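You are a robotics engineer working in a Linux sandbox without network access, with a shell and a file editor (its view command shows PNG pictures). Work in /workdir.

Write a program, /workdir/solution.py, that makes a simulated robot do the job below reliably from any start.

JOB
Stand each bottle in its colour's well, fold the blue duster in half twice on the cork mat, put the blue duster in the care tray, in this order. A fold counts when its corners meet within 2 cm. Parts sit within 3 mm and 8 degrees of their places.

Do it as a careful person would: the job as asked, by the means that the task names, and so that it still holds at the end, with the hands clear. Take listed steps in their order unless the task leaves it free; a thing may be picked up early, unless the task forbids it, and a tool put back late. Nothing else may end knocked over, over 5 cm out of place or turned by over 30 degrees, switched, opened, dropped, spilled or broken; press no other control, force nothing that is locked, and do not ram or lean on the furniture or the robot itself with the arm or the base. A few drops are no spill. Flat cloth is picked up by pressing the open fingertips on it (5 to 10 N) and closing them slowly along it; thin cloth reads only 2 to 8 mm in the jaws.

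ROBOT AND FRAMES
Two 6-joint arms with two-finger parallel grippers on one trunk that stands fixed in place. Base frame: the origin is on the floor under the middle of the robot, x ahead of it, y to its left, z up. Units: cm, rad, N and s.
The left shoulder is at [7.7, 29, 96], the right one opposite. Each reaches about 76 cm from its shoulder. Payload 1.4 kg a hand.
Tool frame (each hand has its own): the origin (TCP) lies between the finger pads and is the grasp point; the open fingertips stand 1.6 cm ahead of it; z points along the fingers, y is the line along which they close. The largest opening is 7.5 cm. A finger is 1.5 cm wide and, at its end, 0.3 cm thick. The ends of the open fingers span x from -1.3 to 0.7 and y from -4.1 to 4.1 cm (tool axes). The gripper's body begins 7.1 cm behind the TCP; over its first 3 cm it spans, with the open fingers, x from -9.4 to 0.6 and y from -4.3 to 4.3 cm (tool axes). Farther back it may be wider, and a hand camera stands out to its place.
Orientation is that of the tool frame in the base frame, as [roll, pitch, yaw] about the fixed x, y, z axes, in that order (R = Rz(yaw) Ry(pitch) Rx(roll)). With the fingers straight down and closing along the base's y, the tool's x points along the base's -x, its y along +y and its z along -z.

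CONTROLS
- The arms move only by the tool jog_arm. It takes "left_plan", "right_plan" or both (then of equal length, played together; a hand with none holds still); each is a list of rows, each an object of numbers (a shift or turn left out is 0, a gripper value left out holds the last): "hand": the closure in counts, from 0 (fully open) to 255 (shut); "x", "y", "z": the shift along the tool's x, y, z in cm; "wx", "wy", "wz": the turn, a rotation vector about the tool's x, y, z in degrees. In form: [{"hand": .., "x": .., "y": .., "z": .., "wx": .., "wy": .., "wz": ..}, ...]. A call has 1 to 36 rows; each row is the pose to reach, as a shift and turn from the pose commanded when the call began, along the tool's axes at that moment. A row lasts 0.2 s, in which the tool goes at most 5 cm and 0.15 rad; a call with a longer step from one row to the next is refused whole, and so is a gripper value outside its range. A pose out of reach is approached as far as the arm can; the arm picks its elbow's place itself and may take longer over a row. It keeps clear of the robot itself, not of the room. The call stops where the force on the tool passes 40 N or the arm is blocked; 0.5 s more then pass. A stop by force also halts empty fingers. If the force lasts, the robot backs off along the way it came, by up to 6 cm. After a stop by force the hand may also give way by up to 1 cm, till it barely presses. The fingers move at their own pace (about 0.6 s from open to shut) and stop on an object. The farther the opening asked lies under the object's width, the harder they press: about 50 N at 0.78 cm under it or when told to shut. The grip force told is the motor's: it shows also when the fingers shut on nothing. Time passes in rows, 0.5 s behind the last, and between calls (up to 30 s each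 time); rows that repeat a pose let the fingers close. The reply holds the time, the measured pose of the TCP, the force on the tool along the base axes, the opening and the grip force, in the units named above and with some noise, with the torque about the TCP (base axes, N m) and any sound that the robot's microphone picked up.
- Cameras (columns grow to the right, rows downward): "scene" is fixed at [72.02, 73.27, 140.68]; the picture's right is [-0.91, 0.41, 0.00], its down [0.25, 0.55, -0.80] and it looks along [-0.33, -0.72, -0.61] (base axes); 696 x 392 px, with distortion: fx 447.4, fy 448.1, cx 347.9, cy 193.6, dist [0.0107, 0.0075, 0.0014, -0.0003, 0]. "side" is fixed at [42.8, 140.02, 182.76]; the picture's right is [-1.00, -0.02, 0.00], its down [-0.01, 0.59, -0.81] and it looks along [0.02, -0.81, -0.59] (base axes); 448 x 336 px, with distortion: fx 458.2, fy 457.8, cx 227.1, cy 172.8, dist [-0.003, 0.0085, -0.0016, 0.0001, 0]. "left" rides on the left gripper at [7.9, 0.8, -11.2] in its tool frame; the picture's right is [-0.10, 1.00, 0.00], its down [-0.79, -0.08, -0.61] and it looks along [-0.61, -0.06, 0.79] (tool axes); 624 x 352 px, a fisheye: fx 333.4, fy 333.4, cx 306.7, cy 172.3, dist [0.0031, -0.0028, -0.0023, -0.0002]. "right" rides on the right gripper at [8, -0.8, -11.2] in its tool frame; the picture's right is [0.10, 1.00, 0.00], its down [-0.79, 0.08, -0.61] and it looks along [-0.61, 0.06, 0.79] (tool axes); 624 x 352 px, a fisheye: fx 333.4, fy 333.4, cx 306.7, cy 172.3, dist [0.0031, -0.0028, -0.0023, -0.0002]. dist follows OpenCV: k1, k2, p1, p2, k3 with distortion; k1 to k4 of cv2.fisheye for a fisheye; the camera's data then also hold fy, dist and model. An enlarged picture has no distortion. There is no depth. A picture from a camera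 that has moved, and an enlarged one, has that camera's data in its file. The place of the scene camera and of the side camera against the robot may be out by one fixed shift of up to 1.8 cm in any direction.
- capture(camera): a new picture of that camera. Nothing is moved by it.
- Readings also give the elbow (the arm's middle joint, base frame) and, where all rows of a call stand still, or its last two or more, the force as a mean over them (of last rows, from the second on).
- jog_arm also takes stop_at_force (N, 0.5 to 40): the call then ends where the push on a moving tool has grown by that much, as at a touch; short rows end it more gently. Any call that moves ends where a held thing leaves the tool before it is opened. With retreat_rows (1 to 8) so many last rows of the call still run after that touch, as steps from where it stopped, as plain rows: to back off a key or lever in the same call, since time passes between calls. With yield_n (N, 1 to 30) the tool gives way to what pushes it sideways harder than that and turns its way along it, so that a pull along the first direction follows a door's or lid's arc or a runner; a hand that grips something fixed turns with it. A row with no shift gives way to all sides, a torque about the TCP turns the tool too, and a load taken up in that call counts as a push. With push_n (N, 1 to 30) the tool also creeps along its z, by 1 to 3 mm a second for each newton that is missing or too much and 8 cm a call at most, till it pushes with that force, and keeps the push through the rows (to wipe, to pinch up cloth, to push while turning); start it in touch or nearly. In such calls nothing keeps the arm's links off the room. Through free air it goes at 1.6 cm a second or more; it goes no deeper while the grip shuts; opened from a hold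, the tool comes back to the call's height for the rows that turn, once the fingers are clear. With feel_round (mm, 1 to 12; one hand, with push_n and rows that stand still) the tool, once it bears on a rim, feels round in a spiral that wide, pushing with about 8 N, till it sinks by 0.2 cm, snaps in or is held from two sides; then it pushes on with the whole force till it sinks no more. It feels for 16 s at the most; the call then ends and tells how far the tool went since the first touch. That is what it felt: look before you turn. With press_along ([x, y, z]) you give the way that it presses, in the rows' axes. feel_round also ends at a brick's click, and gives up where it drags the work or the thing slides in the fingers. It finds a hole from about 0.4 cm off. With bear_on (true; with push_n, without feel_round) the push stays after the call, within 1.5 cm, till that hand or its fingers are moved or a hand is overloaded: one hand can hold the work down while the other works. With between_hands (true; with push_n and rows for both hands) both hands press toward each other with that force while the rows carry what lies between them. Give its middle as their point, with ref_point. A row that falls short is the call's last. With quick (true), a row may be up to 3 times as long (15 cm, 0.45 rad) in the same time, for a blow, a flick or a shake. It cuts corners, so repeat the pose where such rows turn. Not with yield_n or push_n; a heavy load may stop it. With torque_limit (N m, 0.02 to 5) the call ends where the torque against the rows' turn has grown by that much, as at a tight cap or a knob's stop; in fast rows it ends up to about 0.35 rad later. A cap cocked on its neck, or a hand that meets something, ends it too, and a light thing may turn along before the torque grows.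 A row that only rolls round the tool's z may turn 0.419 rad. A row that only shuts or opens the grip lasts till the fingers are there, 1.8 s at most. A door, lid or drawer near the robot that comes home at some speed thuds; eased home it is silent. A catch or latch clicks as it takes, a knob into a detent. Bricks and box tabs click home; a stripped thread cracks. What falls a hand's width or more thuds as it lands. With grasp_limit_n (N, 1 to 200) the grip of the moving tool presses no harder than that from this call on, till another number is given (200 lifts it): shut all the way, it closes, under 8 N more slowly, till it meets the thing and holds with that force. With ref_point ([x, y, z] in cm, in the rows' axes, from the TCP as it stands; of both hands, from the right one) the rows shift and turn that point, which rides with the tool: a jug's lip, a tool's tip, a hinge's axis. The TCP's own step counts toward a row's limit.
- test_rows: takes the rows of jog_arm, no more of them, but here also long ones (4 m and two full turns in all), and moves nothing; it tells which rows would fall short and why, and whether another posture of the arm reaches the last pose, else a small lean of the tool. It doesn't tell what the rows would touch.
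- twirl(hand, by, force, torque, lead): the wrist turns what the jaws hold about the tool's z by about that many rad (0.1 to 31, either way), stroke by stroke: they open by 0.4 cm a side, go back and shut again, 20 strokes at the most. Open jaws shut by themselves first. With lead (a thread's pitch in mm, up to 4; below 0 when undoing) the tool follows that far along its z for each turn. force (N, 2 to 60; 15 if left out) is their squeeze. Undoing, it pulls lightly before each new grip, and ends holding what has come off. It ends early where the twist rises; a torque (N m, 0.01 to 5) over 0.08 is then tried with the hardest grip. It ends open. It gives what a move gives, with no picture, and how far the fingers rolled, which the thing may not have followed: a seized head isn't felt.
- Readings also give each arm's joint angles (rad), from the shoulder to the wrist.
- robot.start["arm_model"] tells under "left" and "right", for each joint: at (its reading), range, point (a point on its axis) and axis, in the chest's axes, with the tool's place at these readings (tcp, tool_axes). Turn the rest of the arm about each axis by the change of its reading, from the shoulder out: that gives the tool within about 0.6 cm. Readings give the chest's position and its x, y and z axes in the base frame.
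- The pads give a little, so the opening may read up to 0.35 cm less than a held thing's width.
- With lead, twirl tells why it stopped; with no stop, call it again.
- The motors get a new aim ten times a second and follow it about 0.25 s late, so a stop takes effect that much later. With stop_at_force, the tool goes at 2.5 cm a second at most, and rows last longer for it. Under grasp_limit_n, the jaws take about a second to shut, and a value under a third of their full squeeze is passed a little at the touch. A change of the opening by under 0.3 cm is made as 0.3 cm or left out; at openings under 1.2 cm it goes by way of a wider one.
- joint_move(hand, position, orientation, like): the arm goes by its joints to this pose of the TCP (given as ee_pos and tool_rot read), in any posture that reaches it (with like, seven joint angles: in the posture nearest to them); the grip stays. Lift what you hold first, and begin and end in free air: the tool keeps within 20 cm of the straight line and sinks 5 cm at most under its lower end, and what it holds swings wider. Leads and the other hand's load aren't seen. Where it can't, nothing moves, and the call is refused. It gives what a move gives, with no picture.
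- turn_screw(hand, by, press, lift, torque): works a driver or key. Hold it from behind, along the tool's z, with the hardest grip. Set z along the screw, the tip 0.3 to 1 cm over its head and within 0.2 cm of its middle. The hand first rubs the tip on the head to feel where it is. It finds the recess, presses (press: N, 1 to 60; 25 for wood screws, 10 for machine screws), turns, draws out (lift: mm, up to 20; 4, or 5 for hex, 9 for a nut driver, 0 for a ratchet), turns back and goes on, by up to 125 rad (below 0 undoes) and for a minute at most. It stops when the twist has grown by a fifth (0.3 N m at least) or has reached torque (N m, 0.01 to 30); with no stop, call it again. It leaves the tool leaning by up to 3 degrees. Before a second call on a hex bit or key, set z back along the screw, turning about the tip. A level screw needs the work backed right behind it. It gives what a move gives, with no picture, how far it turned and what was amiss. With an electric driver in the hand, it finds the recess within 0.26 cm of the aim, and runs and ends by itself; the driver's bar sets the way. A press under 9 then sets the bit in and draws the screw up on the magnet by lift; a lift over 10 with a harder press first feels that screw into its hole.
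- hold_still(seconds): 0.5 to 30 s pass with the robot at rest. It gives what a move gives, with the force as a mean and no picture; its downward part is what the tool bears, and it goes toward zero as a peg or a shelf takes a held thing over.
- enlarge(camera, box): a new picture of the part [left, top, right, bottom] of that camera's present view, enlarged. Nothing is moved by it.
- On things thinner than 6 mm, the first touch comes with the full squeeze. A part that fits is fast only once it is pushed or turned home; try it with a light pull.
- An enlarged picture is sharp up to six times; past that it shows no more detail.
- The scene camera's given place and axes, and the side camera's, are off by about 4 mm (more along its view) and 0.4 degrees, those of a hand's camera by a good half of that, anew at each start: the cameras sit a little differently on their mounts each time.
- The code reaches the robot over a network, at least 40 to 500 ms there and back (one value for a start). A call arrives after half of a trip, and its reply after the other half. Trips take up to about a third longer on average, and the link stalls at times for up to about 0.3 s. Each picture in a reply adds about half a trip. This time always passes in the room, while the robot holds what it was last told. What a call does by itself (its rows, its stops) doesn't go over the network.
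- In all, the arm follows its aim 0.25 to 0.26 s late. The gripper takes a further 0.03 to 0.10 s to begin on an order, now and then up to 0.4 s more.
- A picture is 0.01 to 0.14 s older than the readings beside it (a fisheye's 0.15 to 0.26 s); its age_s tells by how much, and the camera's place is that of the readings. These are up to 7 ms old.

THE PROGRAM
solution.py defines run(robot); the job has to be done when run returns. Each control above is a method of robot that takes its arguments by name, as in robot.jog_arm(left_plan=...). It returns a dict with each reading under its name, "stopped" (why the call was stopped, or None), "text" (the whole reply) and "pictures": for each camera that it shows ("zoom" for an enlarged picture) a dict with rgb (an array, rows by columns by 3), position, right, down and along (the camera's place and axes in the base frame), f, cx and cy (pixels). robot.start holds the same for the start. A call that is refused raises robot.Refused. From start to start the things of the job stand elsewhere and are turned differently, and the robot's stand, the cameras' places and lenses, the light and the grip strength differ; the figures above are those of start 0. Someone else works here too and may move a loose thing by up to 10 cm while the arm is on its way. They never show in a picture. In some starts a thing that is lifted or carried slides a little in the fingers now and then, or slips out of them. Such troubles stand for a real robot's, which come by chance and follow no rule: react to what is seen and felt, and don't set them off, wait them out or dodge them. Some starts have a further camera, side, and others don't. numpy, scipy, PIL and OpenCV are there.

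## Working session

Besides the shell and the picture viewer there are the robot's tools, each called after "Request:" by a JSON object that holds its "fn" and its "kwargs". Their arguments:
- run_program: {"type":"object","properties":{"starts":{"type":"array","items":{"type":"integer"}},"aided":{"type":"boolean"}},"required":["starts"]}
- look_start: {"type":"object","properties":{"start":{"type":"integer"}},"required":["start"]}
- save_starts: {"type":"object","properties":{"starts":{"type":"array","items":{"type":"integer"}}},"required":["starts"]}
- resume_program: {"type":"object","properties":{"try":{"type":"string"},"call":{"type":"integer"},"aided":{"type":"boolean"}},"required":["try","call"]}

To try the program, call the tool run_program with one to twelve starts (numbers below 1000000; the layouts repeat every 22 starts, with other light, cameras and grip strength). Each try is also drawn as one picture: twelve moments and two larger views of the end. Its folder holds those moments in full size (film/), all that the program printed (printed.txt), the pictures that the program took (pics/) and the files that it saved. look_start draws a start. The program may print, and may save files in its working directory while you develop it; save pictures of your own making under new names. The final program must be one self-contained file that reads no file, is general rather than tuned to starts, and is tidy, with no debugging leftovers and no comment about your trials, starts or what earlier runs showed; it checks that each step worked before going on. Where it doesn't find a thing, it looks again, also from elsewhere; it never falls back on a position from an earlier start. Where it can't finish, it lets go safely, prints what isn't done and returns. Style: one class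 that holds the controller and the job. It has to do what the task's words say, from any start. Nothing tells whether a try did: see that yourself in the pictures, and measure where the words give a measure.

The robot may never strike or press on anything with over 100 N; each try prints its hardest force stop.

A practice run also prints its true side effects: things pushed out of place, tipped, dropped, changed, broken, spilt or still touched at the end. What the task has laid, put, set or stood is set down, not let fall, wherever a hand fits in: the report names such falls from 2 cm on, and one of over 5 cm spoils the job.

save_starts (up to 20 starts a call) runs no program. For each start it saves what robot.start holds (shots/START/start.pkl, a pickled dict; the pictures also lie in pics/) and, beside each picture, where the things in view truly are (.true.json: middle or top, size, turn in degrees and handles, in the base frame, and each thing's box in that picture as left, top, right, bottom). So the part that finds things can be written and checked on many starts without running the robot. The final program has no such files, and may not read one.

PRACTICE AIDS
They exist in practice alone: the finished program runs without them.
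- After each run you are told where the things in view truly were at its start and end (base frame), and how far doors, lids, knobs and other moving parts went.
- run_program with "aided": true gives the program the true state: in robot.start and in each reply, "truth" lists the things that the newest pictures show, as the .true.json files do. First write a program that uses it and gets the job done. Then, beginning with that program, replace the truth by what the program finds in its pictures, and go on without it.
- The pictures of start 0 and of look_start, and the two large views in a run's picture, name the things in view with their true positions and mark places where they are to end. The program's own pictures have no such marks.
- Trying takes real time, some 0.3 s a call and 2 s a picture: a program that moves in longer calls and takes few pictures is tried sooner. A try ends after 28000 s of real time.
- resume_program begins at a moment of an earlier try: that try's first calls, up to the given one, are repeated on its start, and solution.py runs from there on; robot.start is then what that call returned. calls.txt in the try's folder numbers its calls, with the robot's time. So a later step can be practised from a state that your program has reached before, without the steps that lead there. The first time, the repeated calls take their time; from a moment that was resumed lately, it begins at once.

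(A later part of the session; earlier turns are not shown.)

View /tmp/m0.png

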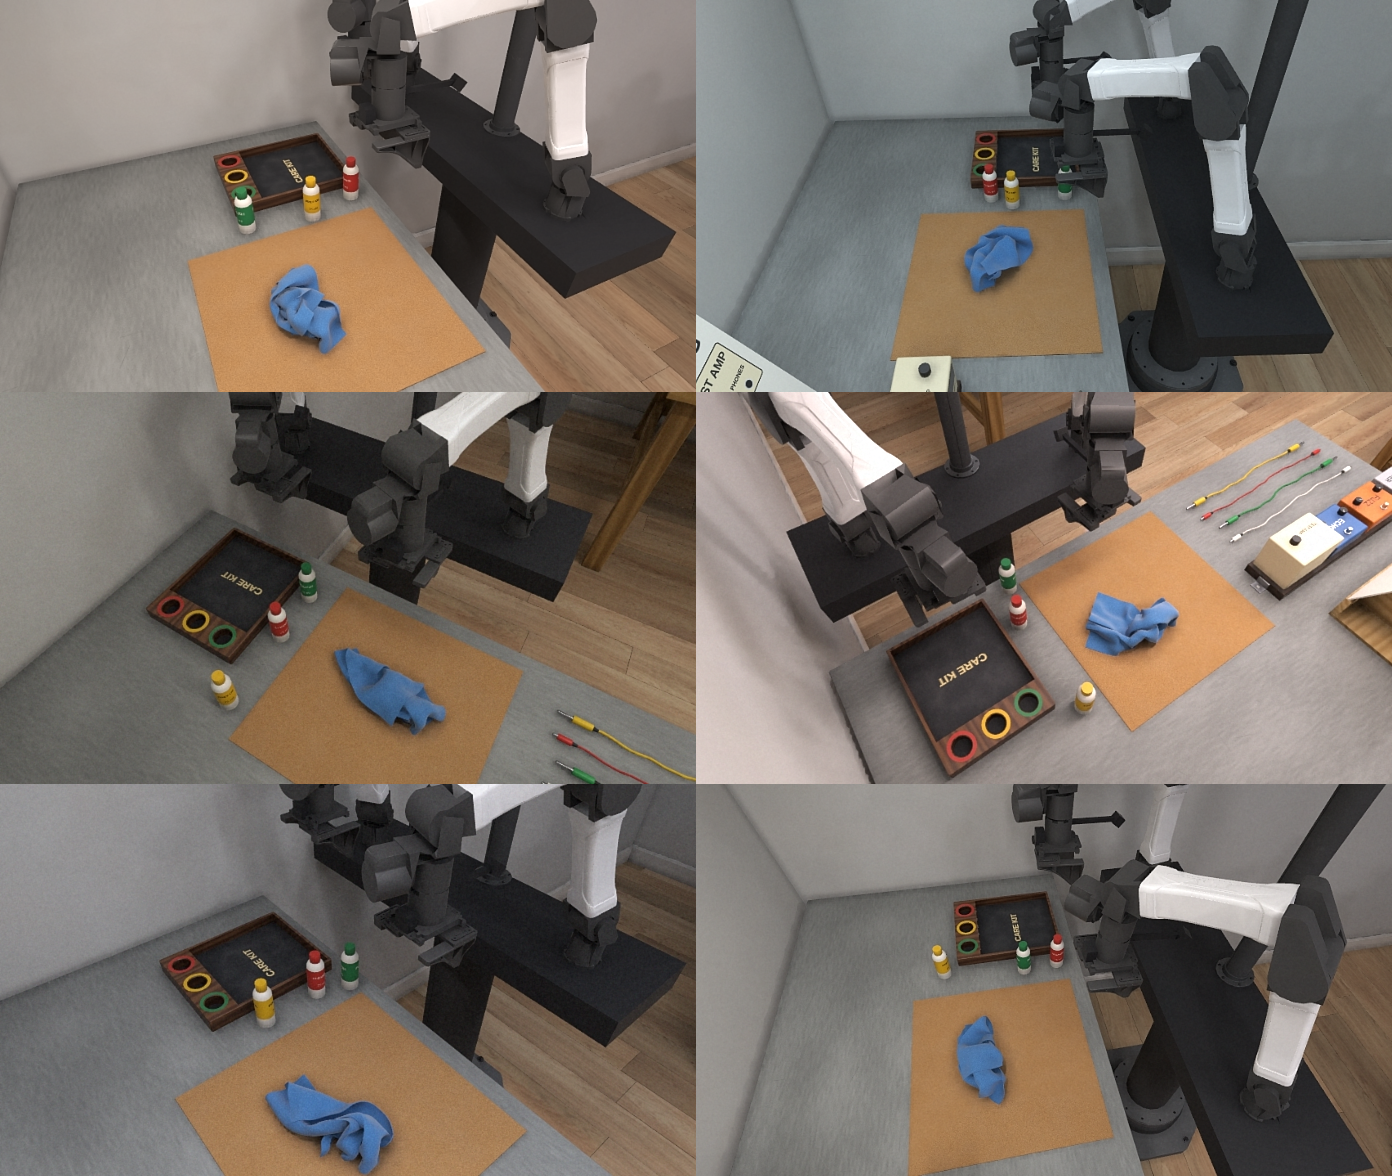

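```bash
cd /workdir; cat > /tmp/a.py <<'E'
import pickle, json, numpy as np, cv2
for s in range(40):
    d=pickle.load(open(f'shots/{s}/start.pkl','rb'))
    t=json.load(open(f'shots/{s}/pics/000_scene.true.json'))
    T={}
    for th in t['things']: T.setdefault(th['name'],th)
    print(s, len(d['pictures']), d['pictures']['scene']['position'].round(), d['pictures']['scene']['f'], 'mat',T['cork mat']['top'],T['cork mat']['yaw'],'tray',T['care tray'].get('top'),[T[n]['centre'][:2] if n in T else None for n in('polish bottle','fret oil bottle','cleaner bottle')], np.round(d['left_ee_pos']),np.round(d['right_ee_pos']))
E
python3 /tmp/a.py; ls /tmp/m*
```

```text
0 4 [ 72.  73. 141.] 447.4 mat [53.0, 22.5, 74.3] -90.0 tray [44.0, -20.0, 74.6] [[60.3, -3.1], [45.8, -1.0], [34.6, -4.4]] [31. 13. 96.] [ 26.  -9. 100.]
1 4 [ 44.  97. 166.] 525.6 mat [53.0, 17.5, 74.3] -90.0 tray [44.0, -25.0, 74.6] [[36.6, -9.1], [50.4, -6.0], [56.0, -9.0]] [32. 11. 96.] [ 35. -18.  96.]
2 4 [ 89.  37. 158.] 464.6 mat [53.0, 22.5, 74.3] -90.0 tray [44.0, -20.0, 74.6] [[38.9, -4.5], [68.2, -3.2], [50.7, -3.7]] [35. 18. 96.] [ 30. -14.  96.]
3 4 [ 79. -29. 161.] 429.8 mat [48.0, 17.5, 74.3] -90.0 tray [39.0, -25.0, 74.6] [[26.8, -6.0], [59.5, -8.3], [36.2, -9.1]] [31. 11. 96.] [ 32. -23.  96.]
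4 4 [ 86.  59. 148.] 501.7 mat [58.0, 22.5, 74.3] -90.0 tray [49.0, -20.0, 74.6] [[37.4, -1.9], [57.1, -3.9], [44.4, -4.2]] [35. 18. 96.] [ 30. -15. 100.]
5 4 [ 51.  47. 158.] 382.2 mat [53.0, 7.5, 74.3] -90.0 tray [44.0, -35.0, 74.6] [[43.8, -18.8], [65.6, -21.1], [34.6, -19.6]] [27.  4. 96.] [ 31. -25. 101.]
6 4 [ 83.  34. 158.] 501.6 mat [48.0, 12.5, 74.3] -90.0 tray [39.0, -30.0, 74.6] [[38.0, -14.0], [56.8, -13.3], [31.1, -12.1]] [27.  3. 96.] [ 31. -24.  96.]
7 4 [ 66.  73. 134.] 522.9 mat [48.0, 17.5, 74.3] -90.0 tray [39.0, -25.0, 74.6] [[58.4, -8.8], [48.4, -8.1], [40.6, -8.2]] [31. 11. 96.] [ 34. -21.  96.]
8 4 [ 60.  62. 145.] 404.4 mat [53.0, 12.5, 74.3] -90.0 tray [44.0, -30.0, 74.6] [[38.1, -13.2], [50.8, -12.9], [30.2, -11.8]] [27.  4. 96.] [ 28. -18. 101.]
9 4 [ 88.  59. 141.] 525.6 mat [53.0, 17.5, 74.3] -90.0 tray [44.0, -25.0, 74.6] [[47.5, -8.2], [54.3, -7.8], [30.9, -8.2]] [32.  9. 96.] [ 36. -22.  96.]
10 4 [ 75.  42. 158.] 499.1 mat [43.0, 17.5, 74.3] -90.0 tray [34.0, -25.0, 74.6] [[32.8, -7.0], [39.6, -8.7], [25.4, -8.4]] [27.  6. 96.] [ 35. -19.  96.]
11 4 [ 58.  60. 147.] 395.1 mat [53.0, 12.5, 74.3] -90.0 tray [44.0, -30.0, 74.6] [[67.3, -16.8], [33.9, -12.4], [40.3, -12.6]] [27.  6. 96.] [ 35. -28.  96.]
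12 4 [ 87.  65. 136.] 525.6 mat [48.0, 22.5, 74.3] -90.0 tray [39.0, -20.0, 74.6] [[54.6, -2.7], [47.8, -4.0], [40.3, -4.4]] [ 26.   8. 100.] [ 29. -16. 100.]
13 4 [ 84.  40. 153.] 510.6 mat [53.0, 12.5, 74.3] -90.0 tray [44.0, -30.0, 74.6] [[37.4, -14.7], [52.3, -12.8], [30.8, -11.7]] [27.  3. 96.] [ 30. -25.  99.]
14 4 [ 97.  68. 177.] 525.6 mat [53.0, 17.5, 74.3] -90.0 tray [44.0, -25.0, 74.6] [[32.2, -8.8], [52.9, -9.5], [44.7, -7.7]] [32.  9. 96.] [ 29. -16.  99.]
15 4 [ 76.  32. 161.] 525.6 mat [48.0, 7.5, 74.3] -90.0 tray [39.0, -35.0, 74.6] [[47.1, -18.9], [59.4, -19.2], [24.8, -18.8]] [ 27.   3. 100.] [ 33. -30.  96.]
16 4 [ 86.  69. 136.] 477.7 mat [58.0, 22.5, 74.3] -90.0 tray [49.0, -20.0, 74.6] [[52.6, -3.1], [37.1, -4.1], [44.2, -3.8]] [35. 17. 96.] [ 26.  -9. 102.]
17 4 [ 76.  92. 155.] 525.6 mat [48.0, 12.5, 74.3] -90.0 tray [39.0, -30.0, 74.6] [[37.1, -14.0], [28.0, -13.9], [61.5, -16.4]] [27.  3. 96.] [ 33. -29.  98.]
18 4 [ 74.  60. 186.] 525.6 mat [48.0, 7.5, 74.3] -90.0 tray [39.0, -35.0, 74.6] [[35.4, -18.9], [41.8, -18.8], [28.0, -18.3]] [27.  4. 96.] [ 33. -29.  96.]
19 4 [ 78.  62. 143.] 525.6 mat [43.0, 22.5, 74.3] -90.0 tray [34.0, -20.0, 74.6] [[33.6, -3.5], [52.3, -1.8], [24.5, -3.8]] [30. 13. 96.] [ 32. -10.  96.]
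20 4 [ 46.  65. 144.] 447.9 mat [43.0, 12.5, 74.3] -90.0 tray [34.0, -30.0, 74.6] [[40.3, -14.2], [48.3, -11.7], [28.4, -13.1]] [27.  5. 96.] [ 30. -26.  96.]
21 4 [ 94.  23. 157.] 476.9 mat [58.0, 7.5, 74.3] -90.0 tray [49.0, -35.0, 74.6] [[36.7, -16.1], [56.8, -18.7], [46.0, -18.0]] [27.  4. 98.] [ 35. -34.  96.]
22 4 [ 75.  54. 159.] 464.3 mat [53.0, 22.5, 74.3] -90.0 tray [44.0, -20.0, 74.6] [[60.3, -3.1], [45.8, -1.0], [34.6, -4.4]] [30. 14. 96.] [ 32. -11.  96.]
23 4 [ 54.  68. 145.] 388.2 mat [53.0, 17.5, 74.3] -90.0 tray [44.0, -25.0, 74.6] [[36.6, -9.1], [50.4, -6.0], [56.0, -9.0]] [31. 11. 96.] [ 34. -20.  96.]
24 4 [ 57.  77. 140.] 397.0 mat [53.0, 22.5, 74.3] -90.0 tray [44.0, -20.0, 74.6] [[38.9, -4.5], [68.2, -3.2], [50.7, -3.7]] [32. 11. 96.] [ 35. -18.  96.]
25 4 [ 76.  56. 145.] 487.2 mat [48.0, 17.5, 74.3] -90.0 tray [39.0, -25.0, 74.6] [[26.8, -6.0], [59.5, -8.3], [36.2, -9.1]] [32.  9. 96.] [ 30. -14.  96.]
26 4 [100.  60. 134.] 525.6 mat [58.0, 22.5, 74.3] -90.0 tray [49.0, -20.0, 74.6] [[37.4, -1.9], [57.1, -3.9], [44.4, -4.2]] [31. 12. 99.] [ 30. -14. 102.]
27 4 [ 53.  96. 155.] 525.6 mat [53.0, 7.5, 74.3] -90.0 tray [44.0, -35.0, 74.6] [[43.8, -18.8], [65.6, -21.1], [34.6, -19.6]] [27.  2. 96.] [ 32. -23. 100.]
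28 4 [ 62.  96. 159.] 525.6 mat [48.0, 12.5, 74.3] -90.0 tray [39.0, -30.0, 74.6] [[38.0, -14.0], [56.8, -13.3], [31.1, -12.1]] [27.  3. 96.] [ 30. -26. 100.]
29 4 [ 80.  55. 149.] 516.7 mat [48.0, 17.5, 74.3] -90.0 tray [39.0, -25.0, 74.6] [[58.4, -8.8], [48.4, -8.1], [40.6, -8.2]] [32.  9. 96.] [ 30. -14. 102.]
30 4 [ 66.  50. 155.] 434.7 mat [53.0, 12.5, 74.3] -90.0 tray [44.0, -30.0, 74.6] [[38.1, -13.2], [50.8, -12.9], [30.2, -11.8]] [27.  5. 96.] [ 32. -24. 100.]
31 4 [ 84.  63. 140.] 506.2 mat [53.0, 17.5, 74.3] -90.0 tray [44.0, -25.0, 74.6] [[47.5, -8.2], [54.3, -7.8], [30.9, -8.2]] [27.  6. 96.] [ 33. -21.  96.]
32 4 [ 87.  27. 157.] 470.8 mat [43.0, 17.5, 74.3] -90.0 tray [34.0, -25.0, 74.6] [[32.8, -7.0], [39.6, -8.7], [25.4, -8.4]] [ 26.   6. 100.] [ 29. -17.  99.]
33 4 [ 79.  41. 155.] 491.6 mat [53.0, 12.5, 74.3] -90.0 tray [44.0, -30.0, 74.6] [[67.3, -16.8], [33.9, -12.3], [40.3, -12.6]] [27.  4. 96.] [ 30. -25.  96.]
34 4 [ 61.  64. 153.] 428.8 mat [48.0, 22.5, 74.3] -90.0 tray [39.0, -20.0, 74.6] [[54.6, -2.7], [47.8, -4.0], [40.3, -4.4]] [ 30.  14. 102.] [ 31. -13.  98.]
35 4 [ 93. -35. 155.] 454.5 mat [53.0, 12.5, 74.3] -90.0 tray [44.0, -30.0, 74.6] [[37.4, -14.7], [52.3, -12.8], [30.8, -11.7]] [27.  3. 96.] [ 31. -24.  96.]
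36 4 [ 82.  48. 152.] 502.6 mat [53.0, 17.5, 74.3] -90.0 tray [44.0, -25.0, 74.6] [[32.2, -8.8], [52.9, -9.5], [44.7, -7.7]] [31. 12. 96.] [ 34. -20.  96.]
37 4 [ 86.  30. 156.] 510.4 mat [48.0, 7.5, 74.3] -90.0 tray [39.0, -35.0, 74.6] [[47.1, -18.9], [59.4, -19.2], [24.8, -18.8]] [27. -0. 96.] [ 27. -29. 102.]
38 4 [ 60.  63. 156.] 386.6 mat [58.0, 22.5, 74.3] -90.0 tray [49.0, -20.0, 74.6] [[52.6, -3.1], [37.1, -4.1], [44.2, -3.8]] [31. 13. 96.] [ 32. -10.  96.]
39 4 [ 55.  58. 149.] 468.5 mat [48.0, 12.5, 74.3] -90.0 tray [39.0, -30.0, 74.6] [[37.1, -14.0], [28.0, -13.9], [61.5, -16.4]] [27.  3. 96.] [ 36. -26.  96.]
/tmp/m0.png
/tmp/m12.png
/tmp/m18.png
/tmp/m6.png
```

```bash
cd /workdir; cat > /tmp/a.py <<'E'
import pickle, json, numpy as np, cv2
ims=[];cr=[]
for s in range(24):
    d=pickle.load(open(f'shots/{s}/start.pkl','rb'))
    p=d['pictures']['side']
    print(s,p['position'],p['f'],p['rgb'].shape)
    ims.append(cv2.resize(p['rgb'][:,:,::-1],(448,336)))
    t=json.load(open(f'shots/{s}/pics/000_scene.true.json'))
    for th in t['things']:
        if th['name']=='blue duster':
            b=th['box'];cx=(b[0]+b[2])//2;cy=(b[1]+b[3])//2
            im=d['pictures']['scene']['rgb'][:,:,::-1]
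            im=cv2.copyMakeBorder(im,100,100,100,100,cv2.BORDER_CONSTANT)
            cr.append(cv2.resize(im[cy+30:cy+170,cx+30:cx+170],(280,280),interpolation=cv2.INTER_CUBIC))
cv2.imwrite('/tmp/side.png',np.vstack([np.hstack(ims[i:i+3]) for i in (0,3,6)]))
cv2.imwrite('/tmp/cr.png',np.vstack([np.hstack(cr[i:i+6]) for i in (0,6,12,18)]))
E
python3 /tmp/a.py
```

```text
0 [ 42.8  140.02 182.76] 458.2 (336, 448, 3)
1 [ 93.94   0.26 161.21] 362.8 (336, 448, 3)
2 [ 89.64 -23.93 158.35] 458.2 (336, 448, 3)
3 [ 75.1   57.89 144.29] 420.2 (336, 448, 3)
4 [ 94.07 -31.75 153.16] 448.6 (336, 448, 3)
5 [ 94.61  84.52 215.4 ] 458.2 (336, 448, 3)
6 [ 91.13 -27.91 158.73] 402.8 (336, 448, 3)
7 [ 32.   142.19 170.68] 458.2 (336, 448, 3)
8 [ 74.85 118.52 191.8 ] 458.2 (336, 448, 3)
9 [ 93.08 -32.16 157.22] 407.5 (336, 448, 3)
10 [ 32.83 108.35 149.31] 458.2 (336, 448, 3)
11 [ 73.01 120.34 190.2 ] 458.2 (336, 448, 3)
12 [ 30.23  96.95 172.4 ] 447.2 (336, 448, 3)
13 [ 82.76 101.74 206.84] 458.2 (336, 448, 3)
14 [ 27.49 162.28 228.75] 458.2 (336, 448, 3)
15 [ 31.45 109.4  202.22] 458.2 (336, 448, 3)
16 [ 95.52  17.17 162.05] 352.1 (336, 448, 3)
17 [ 36.65 138.67 167.96] 458.2 (336, 448, 3)
18 [ 89.5  -33.31 158.77] 397.0 (336, 448, 3)
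19 [ 68.6  133.09 186.82] 458.2 (336, 448, 3)
20 [ 54.7  124.49 189.  ] 458.2 (336, 448, 3)
21 [ 66.94  96.38 212.95] 458.2 (336, 448, 3)
22 [ 64.2  124.35 201.06] 458.2 (336, 448, 3)
23 [ 64.72 125.95 191.41] 458.2 (336, 448, 3)
```

View /tmp/side.png

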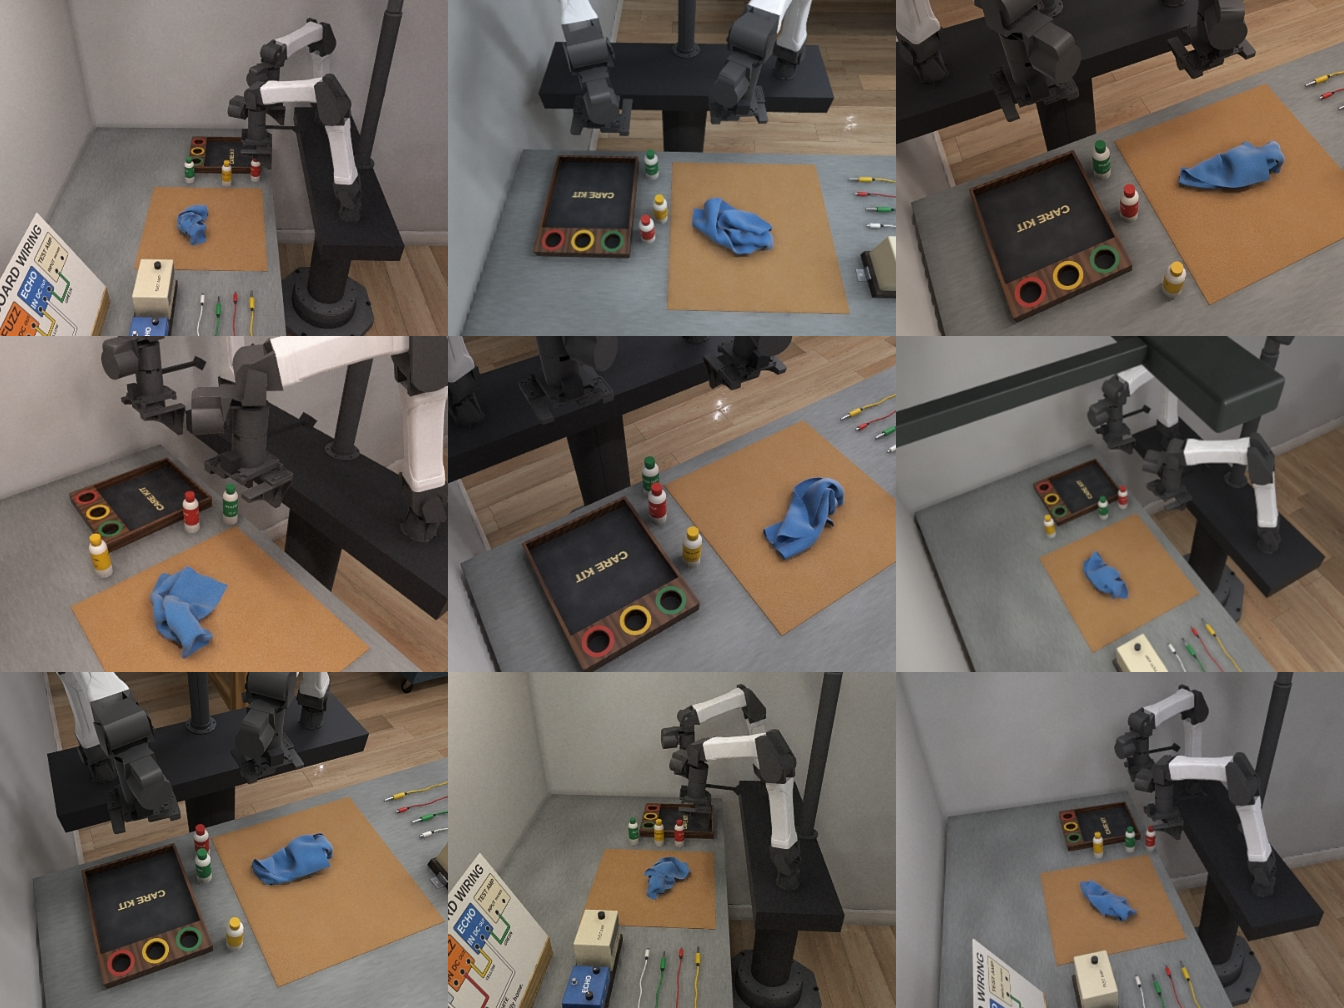

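View /tmp/cr.png

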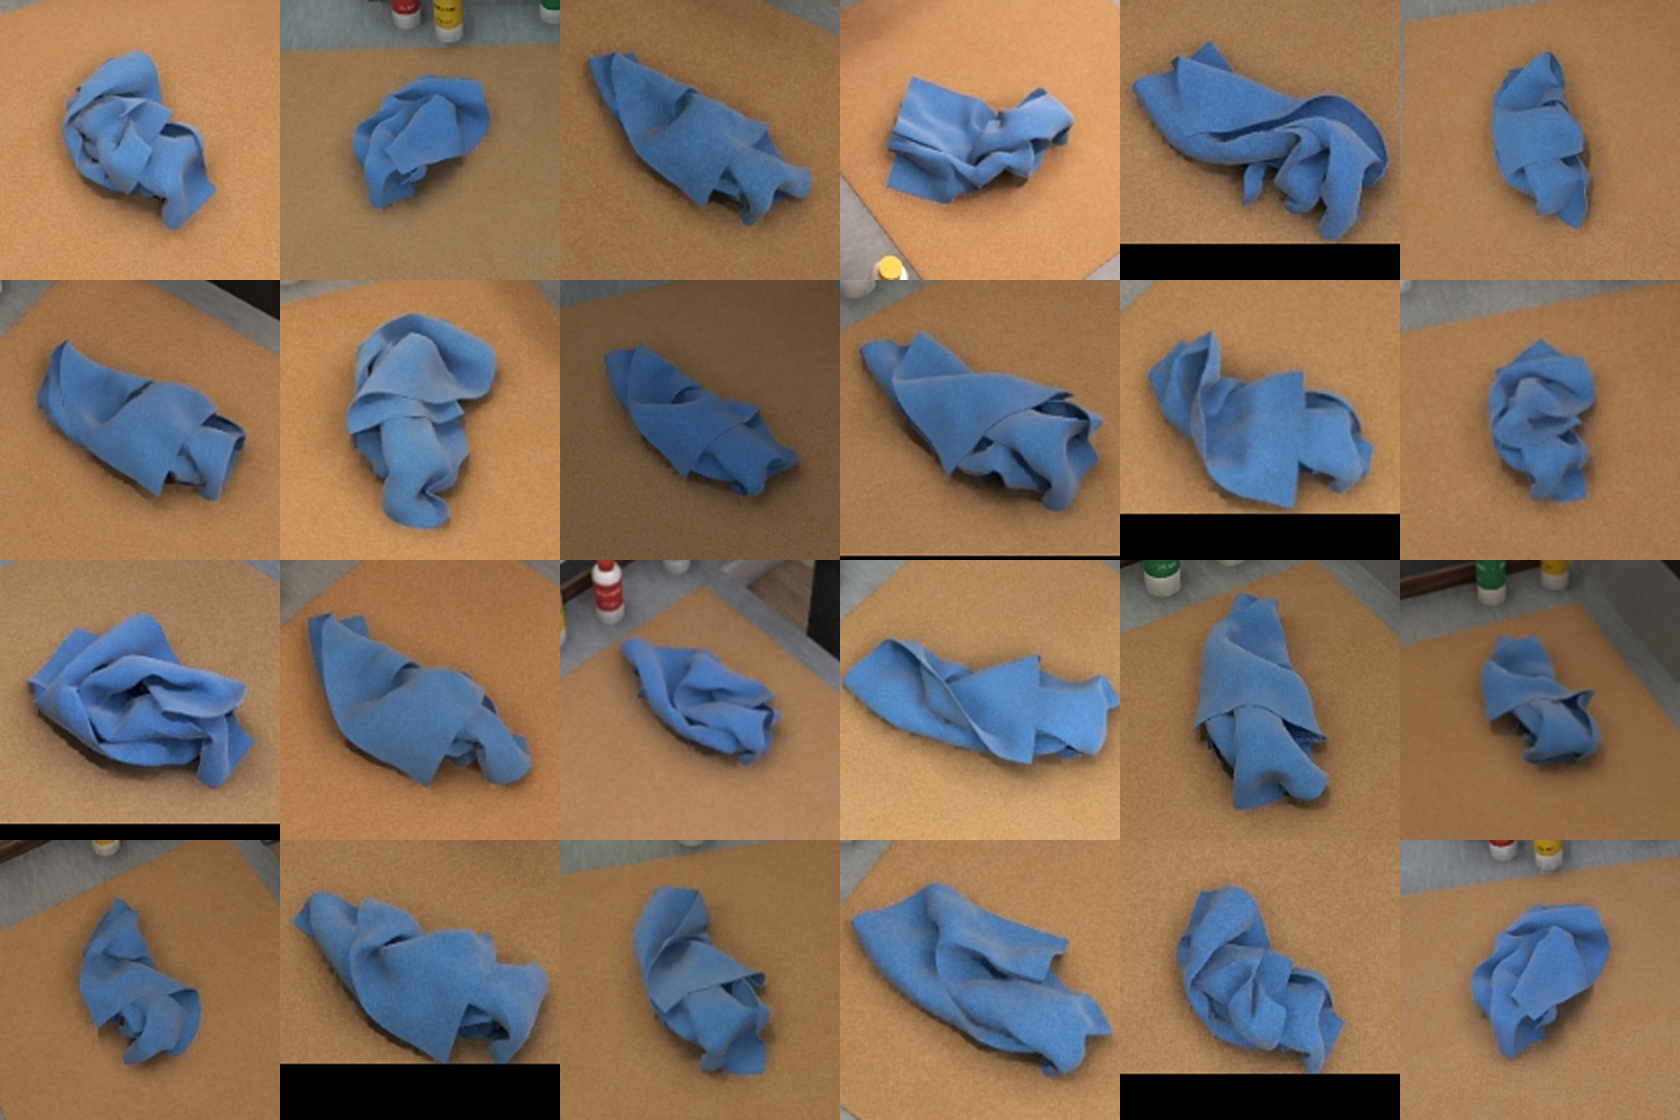

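Request:
{"fn": "run_program", "kwargs": {"starts": [0], "aided": true}}

```text
start 0: the program ran to its end; ended at 22 s after 15 calls; force stops 0; side effects: none; picture: runs/003_start0/film.png
truly, at the start (base frame, cm): polish bottle middle [60.3, -3.1, 79.4], turned 21.0 degrees; fret oil bottle middle [45.8, -1.0, 79.4], turned -101.0 degrees; cleaner bottle middle [34.6, -4.4, 79.4], turned -170.0 degrees; blue duster middle [57.3, 24.2, 76.6], its own corners [[60.4, 27.3, 74.4], [51.8, 30.9, 74.4], [59.2, 29.1, 75.8], [55.2, 12.4, 74.4]], 18% lying open; cork mat top [53.0, 22.5, 74.3], turned -90.0 degrees; care tray top [44.0, -20.0, 74.6], turned -90.0 degrees; care tray middle [47.0, -20.0, 75.5], turned -90.0 degrees
truly, at the end (base frame, cm): polish bottle middle [60.3, -3.1, 79.4], turned 21.0 degrees; fret oil bottle middle [45.8, -1.0, 79.4], turned -101.0 degrees; cleaner bottle middle [34.6, -4.4, 79.4], turned -170.0 degrees; blue duster middle [57.3, 24.2, 76.6], its own corners [[60.4, 27.3, 74.4], [51.8, 30.9, 74.4], [59.2, 29.1, 75.8], [55.2, 12.4, 74.4]], 18% lying open; cork mat top [53.0, 22.5, 74.3], turned -90.0 degrees; care tray top [44.0, -20.0, 74.6], turned -90.0 degrees; care tray middle [47.0, -20.0, 75.5], turned -90.0 degrees
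 -1.0, 79.4], 'size': [3.5, 3.5, 10.8], 'yaw': -101.0, 'tilt': 0, 'foot_top_z': [74.0, 84.8]}, {'name': 'cleaner bottle', 'centre': [34.6, -4.4, 79.4], 'size': [3.5, 3.5, 10.8], 'yaw': -170.0, 'tilt': 0, 'foot_top_z': [74.0, 84.8]}, {'name': 'blue duster', 'centre': [57.3, 24.2, 76.6], 'corners': [[51.8, 30.9, 74.4], [55.2, 12.4, 74.4], [59.8, 15.6, 74.4], [56.9, 33.0, 74.7]], 'top_z': 80.7, 'own_corners': [[60.4, 27.3, 74.4], [51.8, 30.9, 74.4], [59.2, 29.1, 75.8], [55.2, 12.4, 74.4]], 'lies_open': 0.18}, {'name': 'cork mat', 'top': [53.0, 22.5, 74.3], 'size': [41.6, 41.6], 'yaw': -90.0}, {'name': 'care tray', 'top': [44.0, -20.0, 74.6], 'size': [22.0, 22.0], 'yaw': -90.0}, {'name': 'care tray', 'centre': [47.0, -20.0, 75.5], 'size': [23.6, 29.6, 3.0], 'yaw': -90.0, 'tilt': 0, 'foot_top_z': [74.0, 77.0]}]
1.2358729839324951 {'position': array([ 72.02,  73.27, 140.68]), 'right': array([-0.9106,  0.4133,  0.    ]), 'down': array([ 0.2505,  0.5518, -0.7955]), 'along': array([-0.3288, -0.7243, -0.606 ]), 'f': 698.4, 'cx': 383.5, 'cy': 223.8, 'age_s': 0.033, 'rgb': (390, 696, 3)}
3.6235415935516357
{'stopped': None, 'text': 'left hand would fall short: row 1 (row 1: joint 4 at its end (1 is at the shoulder); short by 38.9 cm and 0.0 rad; no clear posture reaches the last pose from here)', 'left hand would fall short': 'row 1 (row 1: joint 4 at its end (1 is at the shoulder); short by 38.9 cm and 0.0 rad; no clear posture reaches the last pose from here)', 'truth': [{'name': 'polish bottle', 'centre': [60.3, -3.1, 79.4], 'size': [3.5, 3.5, 10.8], 'yaw': 21.0, 'tilt': 0, 'foot_top_z': [74.0, 84.8]}, {'name': 'fret oil bottle', 'centre': [45.8, -1.0, 79.4], 'size': [3.5, 3.5, 10.8], 'yaw': -101.0, 'tilt': 0, 'foot_top_z': [74.0, 84.8]}, {'name': 'cleaner bottle', 'centre': [34.6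, -4.4, 79.4], 'size': [3.5, 3.5, 10.8], 'yaw': -170.0, 'tilt': 0, 'foot_top_z': [74.0, 84.8]}, {'name': 'blue duster', 'centre': [57.3, 24.2, 76.6], 'corners': [[51.8, 30.9, 74.4], [55.2, 12.4, 74.4], [59.8, 15.6, 74.4], [56.9, 33.0, 74.7]], 'top_z': 80.7, 'own_corners': [[60.4, 27.3, 74.4], [51.8, 30.9, 74.4], [59.2, 29.1, 75.8], [55.2, 12.4, 74.4]], 'lies_open': 0.18}, {'name': 'cork mat', 'top': [53.0, 22.5, 74.3], 'size': [41.6, 41.6], 'yaw': -90.0}, {'name': 'care tray', 'top': [44.0, -20.0, 74.6], 'size': [22.0, 22.0], 'yaw': -90.0}, {'name': 'care tray', 'centre': [47.0, -20.0, 75.5], 'size': [23.6, 29.6, 3.0], 'yaw': -90.0, 'tilt': 0, 'foot_top_z': [74.0, 77.0]}], 'pictures': {}}
```

```bash
cd /workdir; ls -R runs | head -60; cut -c1-400 runs/003_start0/printed.txt; cat runs/003_start0/calls.txt | cut -c1-200
```

```text
runs:
003_start0

runs/003_start0:
calls.txt
film
film.png
pics
printed.txt
solution.py

runs/003_start0/film:
00_0s.png
01_0s.png
02_7s.png
03_7s.png
04_13s.png
05_13s.png
06_14s.png
07_14s.png
08_21s.png
09_21s.png
10_22s.png
11_22s.png

runs/003_start0/pics:
000_left.json
000_left.png
000_right.json
000_right.png
000_scene.json
000_scene.png
000_side.json
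000_side.png
002_left.json
002_left.png
004_left.json
004_left.png
007_left.json
007_left.png
009_left.json
009_left.png
012_left.json
012_left.png
013_scene.json
013_scene.png
014_side.json
014_side.png
015_zoom.json
015_zoom.png
/workdir/runs/003_start0 True 3.13.15 (main, Aug  5 2026, 12:25:43) [GCC 15.3.0] ['Refused', 'start']
dict_keys(['stopped', 'text', 't', 'left_ee_pos', 'left_tool_rot', 'left_contact_force', 'left_ft_torque', 'left_gripper_width', 'left_grasp_force', 'left_joint angles', 'left_elbow', 'right_ee_pos', 'right_tool_rot', 'right_contact_force', 'right_ft_torque', 'right_gripper_width', 'right_grasp_force', 'right_joint angles', 'right_elbow', 'chest position', 'chest axes', 'truth', 'pictures', 'arm_m
[{'name': 'polish bottle', 'centre': [60.3, -3.1, 79.4], 'size': [3.5, 3.5, 10.8], 'yaw': 21.0, 'tilt': 0, 'foot_top_z': [74.0, 84.8]}, {'name': 'fret oil bottle', 'centre': [45.8, -1.0, 79.4], 'size': [3.5, 3.5, 10.8], 'yaw': -101.0, 'tilt': 0, 'foot_top_z': [74.0, 84.8]}, {'name': 'cleaner bottle', 'centre': [34.6, -4.4, 79.4], 'size': [3.5, 3.5, 10.8], 'yaw': -170.0, 'tilt': 0, 'foot_top_z': [7
move left [np.float64(52.3), np.float64(24.2), 100] 9 wall 1.73 t 2.0 [43.5, 18.94, 98.13] [ 0.5 -1.7 -0. ] [-1.2, -0.1, -0.2] 7.5 None []
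t: 2.0
left_ee_pos: [43.5, 18.94, 98.13]
left_tool_rot: [-3.133, 0.03, 3.142]
left_contact_force: [-1.2, -0.1, -0.2]
left_ft_torque: [0.04, -0.04, -0.03]
left_gripper_width: 7.5
left_grasp_force: 0.2
left_joint angles: [0.258, 0.648, 0.0, 0.955, 1.508, 1.571, 0.258]
left_elbow: [23.31, 25.38, 116.99]
left hand out of reach, approached as far as the arm can: row 6 (row 6: joint 4 at its end (1 is at the shoulder); short by 2.6 cm and 0.0 rad)
right_ee_pos: [25.81, -8.92, 100.15]
right_tool_rot: [-3.14, 0.0, -3.14]
right_contact_force: [-0.9, 0.7, 0.1]
right_ft_torque: [0.0, 0.01, -0.02]
right_gripper_width: 7.5
right_grasp_force: 0.1
right_joint angles: [0.717, 0.19, 0.0, 1.531, 1.421, 1.573, 0.716]
right_elbow: [11.3, -25.39, 121.89]
left joints allow a turn about the tool's z of: [2.443, -1.745]
chest position: [0.01, 0.0, 96.01]
chest axes: [[1.0, 0.0, 0.0], [0.0, 1.0, 0.0], [0.0, 0.0, 1.0]]
cap left 2.2 ['left'] dict_keys(['stopped', 'text', 'taken', 'truth', 'pictures'])
move left [np.float64(57.3), np.float64(24.2), 88] 5 wall 1.81 t 4.5 [47.87, 19.01, 86.04] [ 0.3 -0.2 -0.2] [2.2, 0.0, -0.9] 7.5 None []
cap left 1.85 ['left'] dict_keys(['stopped', 'text', 'taken', 'truth', 'pictures'])
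move left [np.float64(57.3), np.float64(24.2), 77.5] 4 wall 1.26 t 6.8 [48.36, 19.0, 76.52] [ 0.5 -0.9 -0.2] [-2.5, 1.2, 6.1] 7.48 None []
cap left 1.91 ['left'] dict_keys(['stopped', 'text', 'taken', 'truth', 'pictures'])
move left [np.float64(57.3), np.float64(24.2), 77.5] 1 wall 1.58 t 9.0 [48.49, 18.39, 76.45] [ 1.8 -1.1 -0.3] [-1.1, -0.8, 2.8] 0.0 None []
cap left 1.77 ['left'] dict_keys(['stopped', 'text', 'taken', 'truth', 'pictures'])
move left [np.float64(52.3), np.float64(24.2), 112] 12 wall 3.12 t 13.0 [42.9, 19.04, 110.19] [ 0.5 -0.3 -0.2] [-0.6, 0.6, -0.1] 0.0 None []
cap left 2.28 ['left'] dict_keys(['stopped', 'text', 'taken', 'truth', 'pictures'])
cap scene 1.2 ['scene'] dict_keys(['stopped', 'text', 'taken', 'truth', 'pictures'])
cap side 0.96 ['side'] dict_keys(['stopped', 'text', 'taken', 'truth', 'pictures'])
taken
[{'name': 'polish bottle', 'centre': [60.3, -3.1, 79.4], 'size': [3.5, 3.5, 10.8], 'yaw': 21.0, 'tilt': 0, 'foot_top_z': [74.0, 84.8]}, {'name': 'fret oil bottle', 'centre': [45.8, -1.0, 79.4], 'size': [3.5, 3.5, 10.8], 'yaw': -101.0, 'tilt': 0, 'foot_top_z': [74.0, 84.8]}, {'name': 'cleaner bottle', 'centre': [34.6, -4.4, 79.4], 'size': [3.5, 3.5, 10.8], 'yaw': -170.0, 'tilt': 0, 'foot_top_z': [7
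1.2358729839324951 {'position': array([ 72.02,  73.27, 140.68]), 'right': array([-0.9106,  0.4133,  0.    ]), 'down': array([ 0.2505,  0.5518, -0.7955]), 'along': array([-0.3288, -0.7243, -0.606 ]), 'f': 698.4, 'cx': 383.5, 'cy': 223.8, 'age_s': 0.033, 'rgb': (390, 696, 3)}
3.6235415935516357
{'stopped': None, 'text': 'left hand would fall short: row 1 (row 1: joint 4 at its end (1 is at the shoulder); short by 38.9 cm and 0.0 rad; no clear posture reaches the last pose from here)', 'left hand would fall short': 'row 1 (row 1: joint 4 at its end (1 is at the shoulder); short by 38.9 cm and 0.0 rad; no clear posture reaches the last pose from here)', 'truth': [{'name': 'polish bottle', 
1 2.0 s jog_arm
2 2.4 s capture
3 4.5 s jog_arm
4 4.9 s capture
5 6.8 s jog_arm
6 7.2 s capture
7 9.0 s jog_arm
8 9.6 s capture
9 13.0 s jog_arm
10 13.4 s capture
11 14.0 s capture
12 14.6 s capture
13 15.2 s enlarge
14 21.2 s hold_still
15 21.6 s test_rows
```

View /workdir/runs/003_start0/film.png

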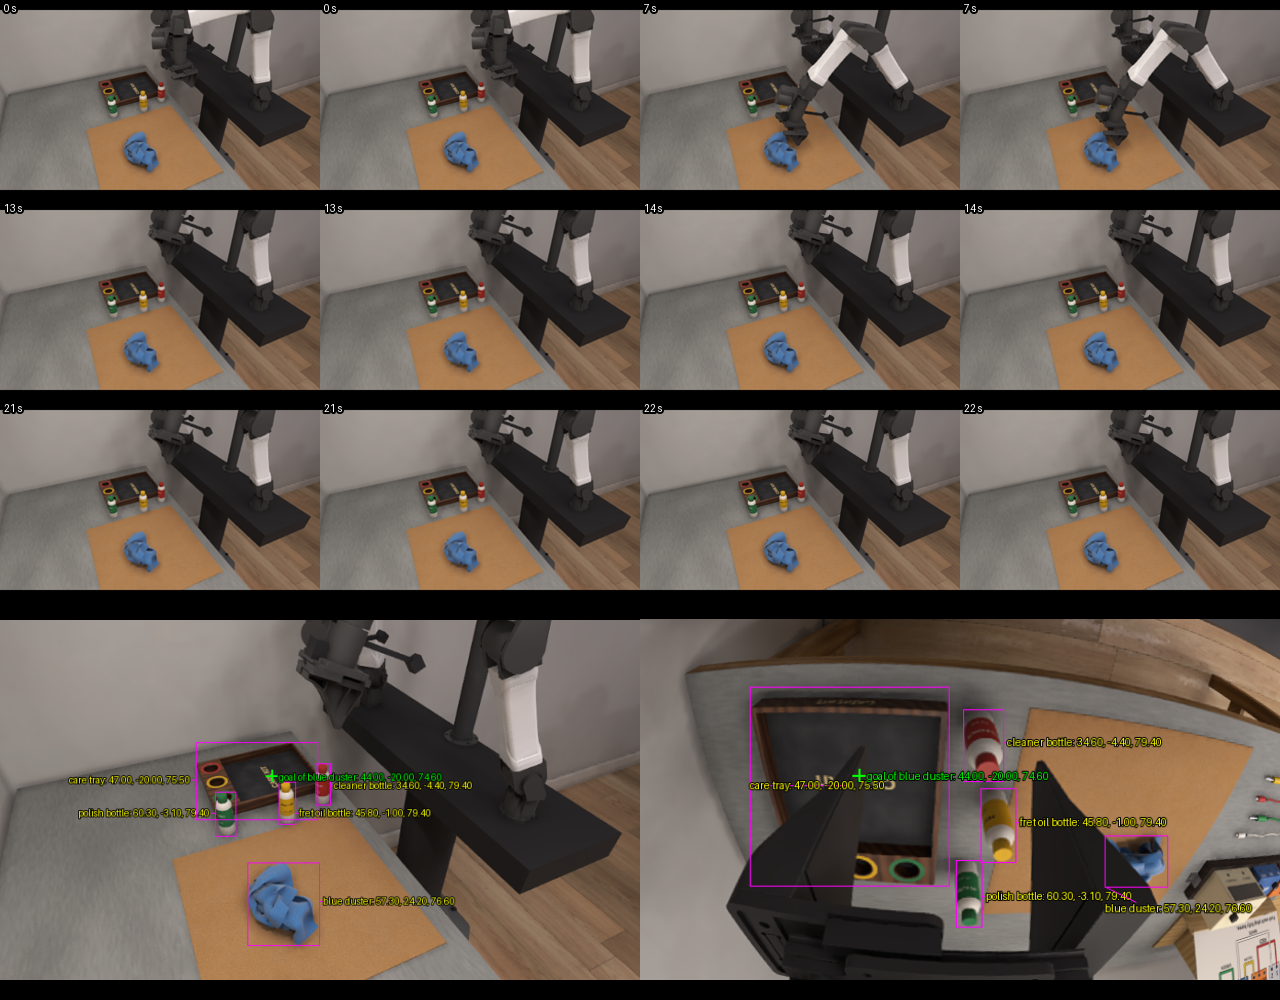

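```bash
cd /workdir; cat > dev/kin.py <<'E'
import numpy as np, cv2
from scipy.spatial.transform import Rotation as Rot
DOWN=np.diag([-1.,1,-1])
def rotv(v): return cv2.Rodrigues(np.asarray(v,float))[0]
def logR(R): return Rot.from_matrix(R).as_rotvec()
def R_of(r): return Rot.from_euler('xyz', r).as_matrix()
def Rz(a): return rotv([0,0,a])
def Ry(a): return rotv([0,a,0])
def unit(v): v=np.asarray(v,float); return v/np.linalg.norm(v)
def wrap(a): return (a+np.pi)%(2*np.pi)-np.pi
class Kin:
    def __init__(s,m,chest):
        idx=[0,1,3,4,5,6]
        s.at=np.array(m['at'])[idx]; s.rng=np.array(m['range'])[idx]
        s.pt=np.array(m['point'])[idx]+chest; s.ax=np.array(m['axis'])[idx]
        s.ax/=np.linalg.norm(s.ax,axis=1)[:,None]
        s.tcp=np.array(m['tcp'])+chest; s.R=np.array(m['tool_axes']).T
        s.base=np.array([*s.pt[0][:2],s.pt[1][2]])
        s.sh=np.linalg.norm((s.pt[1]-s.base)[:2])
        s.l1=np.linalg.norm(s.pt[2]-s.pt[1]); s.l2=np.linalg.norm(s.pt[3]-s.pt[2])
        W=s.pt[4]+s.ax[4]*((s.pt[5]-s.pt[4])@s.ax[4])
        s.l3=np.linalg.norm(W-s.pt[3]); s.off=s.R.T@(s.tcp-W)
        s.sign=np.array([s.ax[0][2],1,1,1,1,1.])
        g0=s.geo(s.tcp,s.R)[0]
        n=np.array([-np.sin(g0[0]),np.cos(g0[0]),0])
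        s.sign=np.array([np.sign(s.ax[0][2]),1,1,1,np.sign(s.ax[4]@np.cross(s.R[:,2],n)*-1),np.sign(s.ax[5]@s.R[:,2])])
        s.zero=s.at-s.sign*g0
    def fk(s,q,frames=False):
        R=np.eye(3);t=np.zeros(3);fr=[]
        for i in range(6):
            fr.append((R@s.pt[i]+t,R@s.ax[i]))
            Ri=rotv(s.ax[i]*(q[i]-s.at[i])); t=t+R@(s.pt[i]-Ri@s.pt[i]); R=R@Ri
        return (R@s.tcp+t,R@s.R,fr) if frames else (R@s.tcp+t,R@s.R)
    def geo(s,p,R):
        W=p-R@s.off-s.base
        h=np.arctan2(W[1],W[0]); r=np.array([np.cos(h),np.sin(h),0]); n=np.array([-r[1],r[0],0])
        z=R[:,2]
        pitch=np.arctan2(z@r,z[2])%(2*np.pi)
        u=np.array([np.sin(pitch),np.cos(pitch)])
        J=np.array([W@r-s.sh,W[2]])-s.l3*u
        d=np.linalg.norm(J); slack=s.l1+s.l2-d
        dd=np.clip(d,abs(s.l1-s.l2)+.01,s.l1+s.l2-1e-6)
        bend=np.arccos((dd*dd-s.l1**2-s.l2**2)/(2*s.l1*s.l2))
        a1=np.arctan2(J[0],J[1])-np.arctan2(s.l2*np.sin(bend),s.l1+s.l2*np.cos(bend))
        a5=np.cross(n,z); a5/=np.linalg.norm(a5)+1e-12
        a5=-a5
        roll=np.arctan2(np.cross(-a5,R[:,0])@z,-a5@R[:,0])
        return np.array([h,a1,bend,pitch-a1-bend,np.arcsin(np.clip(z@n,-1,1)),roll]),slack
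    def ik(s,p,R):
        g,slack=s.geo(np.asarray(p,float),R)
        q=s.zero+s.sign*g
        return q,min(np.min(q-s.rng[:,0]),np.min(s.rng[:,1]-q),slack/10)
E
cat > /tmp/a.py <<'E'
import sys; sys.path.insert(0,'/workdir/dev')
from kin import *
import pickle
np.set_printoptions(precision=3,suppress=True)
for st in (0,5):
  d=pickle.load(open(f'/workdir/shots/{st}/start.pkl','rb'))
  for h in('left','right'):
    k=Kin(d['arm_model'][h],np.array(d['chest position']))
    print(k.base,k.sh,k.l1,k.l2,k.l3,k.off,k.sign,k.zero)
    rng=np.random.default_rng(0)
    for i in range(3):
        q=k.at+rng.uniform(-.5,.5,6)
        p,R=k.fk(q); print(k.ik(p,R)[0]-q)
d=pickle.load(open(f'/workdir/shots/0/start.pkl','rb'))
k=Kin(d['arm_model']['left'],np.array(d['chest position']))
print(k.fk([0.258, 0.648, 0.955, 1.508, 1.571, 0.258])[0],[43.5, 18.94, 98.13])
for z in (75.5,82,90,100,110,120,130,140):
    out=[]
    for tilt in (0,10,20,30,40,50,60,75,90):
        ok=[r for r in range(10,80) if k.ik([6+r,30,z],Ry(-np.radians(tilt))@DOWN)[1]>0.06]
        out.append(f'{tilt}:{ok[0]}-{ok[-1]}' if ok else f'{tilt}:-')
    print(z,*out)
E
python3 /tmp/a.py
```

```text
[ 6.01 30.   96.01] 1.999699977496624 26.39861738803758 25.222113313519145 7.403874297624504 [ 4.403  0.005 16.632] [-1.  1.  1.  1. -1. -1.] [ 0.    -0.     0.24  -0.24   1.563 -0.   ]
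[-0.     0.    -0.     0.    -0.627 -0.   ]
[-0.    -0.     0.    -0.    -0.632 -0.   ]
[ 0.    -0.    -0.     0.    -0.726  0.   ]
[  6.01 -30.    96.01] 2.005617112013158 26.398549202560357 25.220584846509805 7.407229871667341 [ 4.393  0.003 16.621] [1. 1. 1. 1. 1. 1.] [-0.     0.     0.24  -0.24   1.574  0.   ]
[ 0.     0.    -0.     0.    -0.627 -0.   ]
[-0.    -0.     0.     0.    -0.632 -0.   ]
[ 0.     0.    -0.     0.    -0.726 -0.   ]
[ 6.02 30.01 96.02] 2.0012246250733576 26.396958158090865 25.221811988832208 7.393512806633417 [ 4.404  0.002 16.636] [-1.  1.  1.  1. -1. -1.] [ 0.    -0.     0.24  -0.24   1.578 -0.   ]
[ 0.    -0.     0.    -0.    -0.627  0.   ]
[ 0.     0.    -0.    -0.    -0.632  0.   ]
[ 0.    -0.     0.     0.    -0.726  0.   ]
[  6.02 -29.99  96.02] 2.000849819451725 26.403571728082554 25.22039452506642 7.397210318029797 [ 4.398 -0.005 16.635] [1. 1. 1. 1. 1. 1.] [-0.     0.     0.24  -0.24   1.582 -0.   ]
[ 0.     0.    -0.     0.    -0.627 -0.   ]
[-0.    -0.    -0.     0.    -0.632 -0.   ]
[ 0.     0.    -0.     0.    -0.727  0.   ]
[43.525 18.946 98.112] [43.5, 18.94, 98.13]
75.5 0:10-48 10:12-52 20:16-56 30:20-61 40:25-65 50:28-68 60:34-71 75:48-74 90:60-74
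82 0:10-47 10:10-51 20:10-56 30:15-60 40:22-64 50:27-68 60:31-71 75:42-74 90:57-76
90 0:10-44 10:10-49 20:10-53 30:10-58 40:10-62 50:15-66 60:23-70 75:34-74 90:49-77
100 0:13-32 10:10-42 20:10-48 30:10-53 40:10-58 50:10-63 60:13-67 75:21-73 90:32-76
110 0:- 10:- 20:25-32 30:15-45 40:11-50 50:10-56 60:13-62 75:15-68 90:20-73
120 0:- 10:- 20:- 30:- 40:31-31 50:16-45 60:13-52 75:15-61 90:17-68
130 0:- 10:- 20:- 30:- 40:- 50:- 60:29-30 75:15-49 90:17-59
140 0:- 10:- 20:- 30:- 40:- 50:- 60:- 75:- 90:17-42
```

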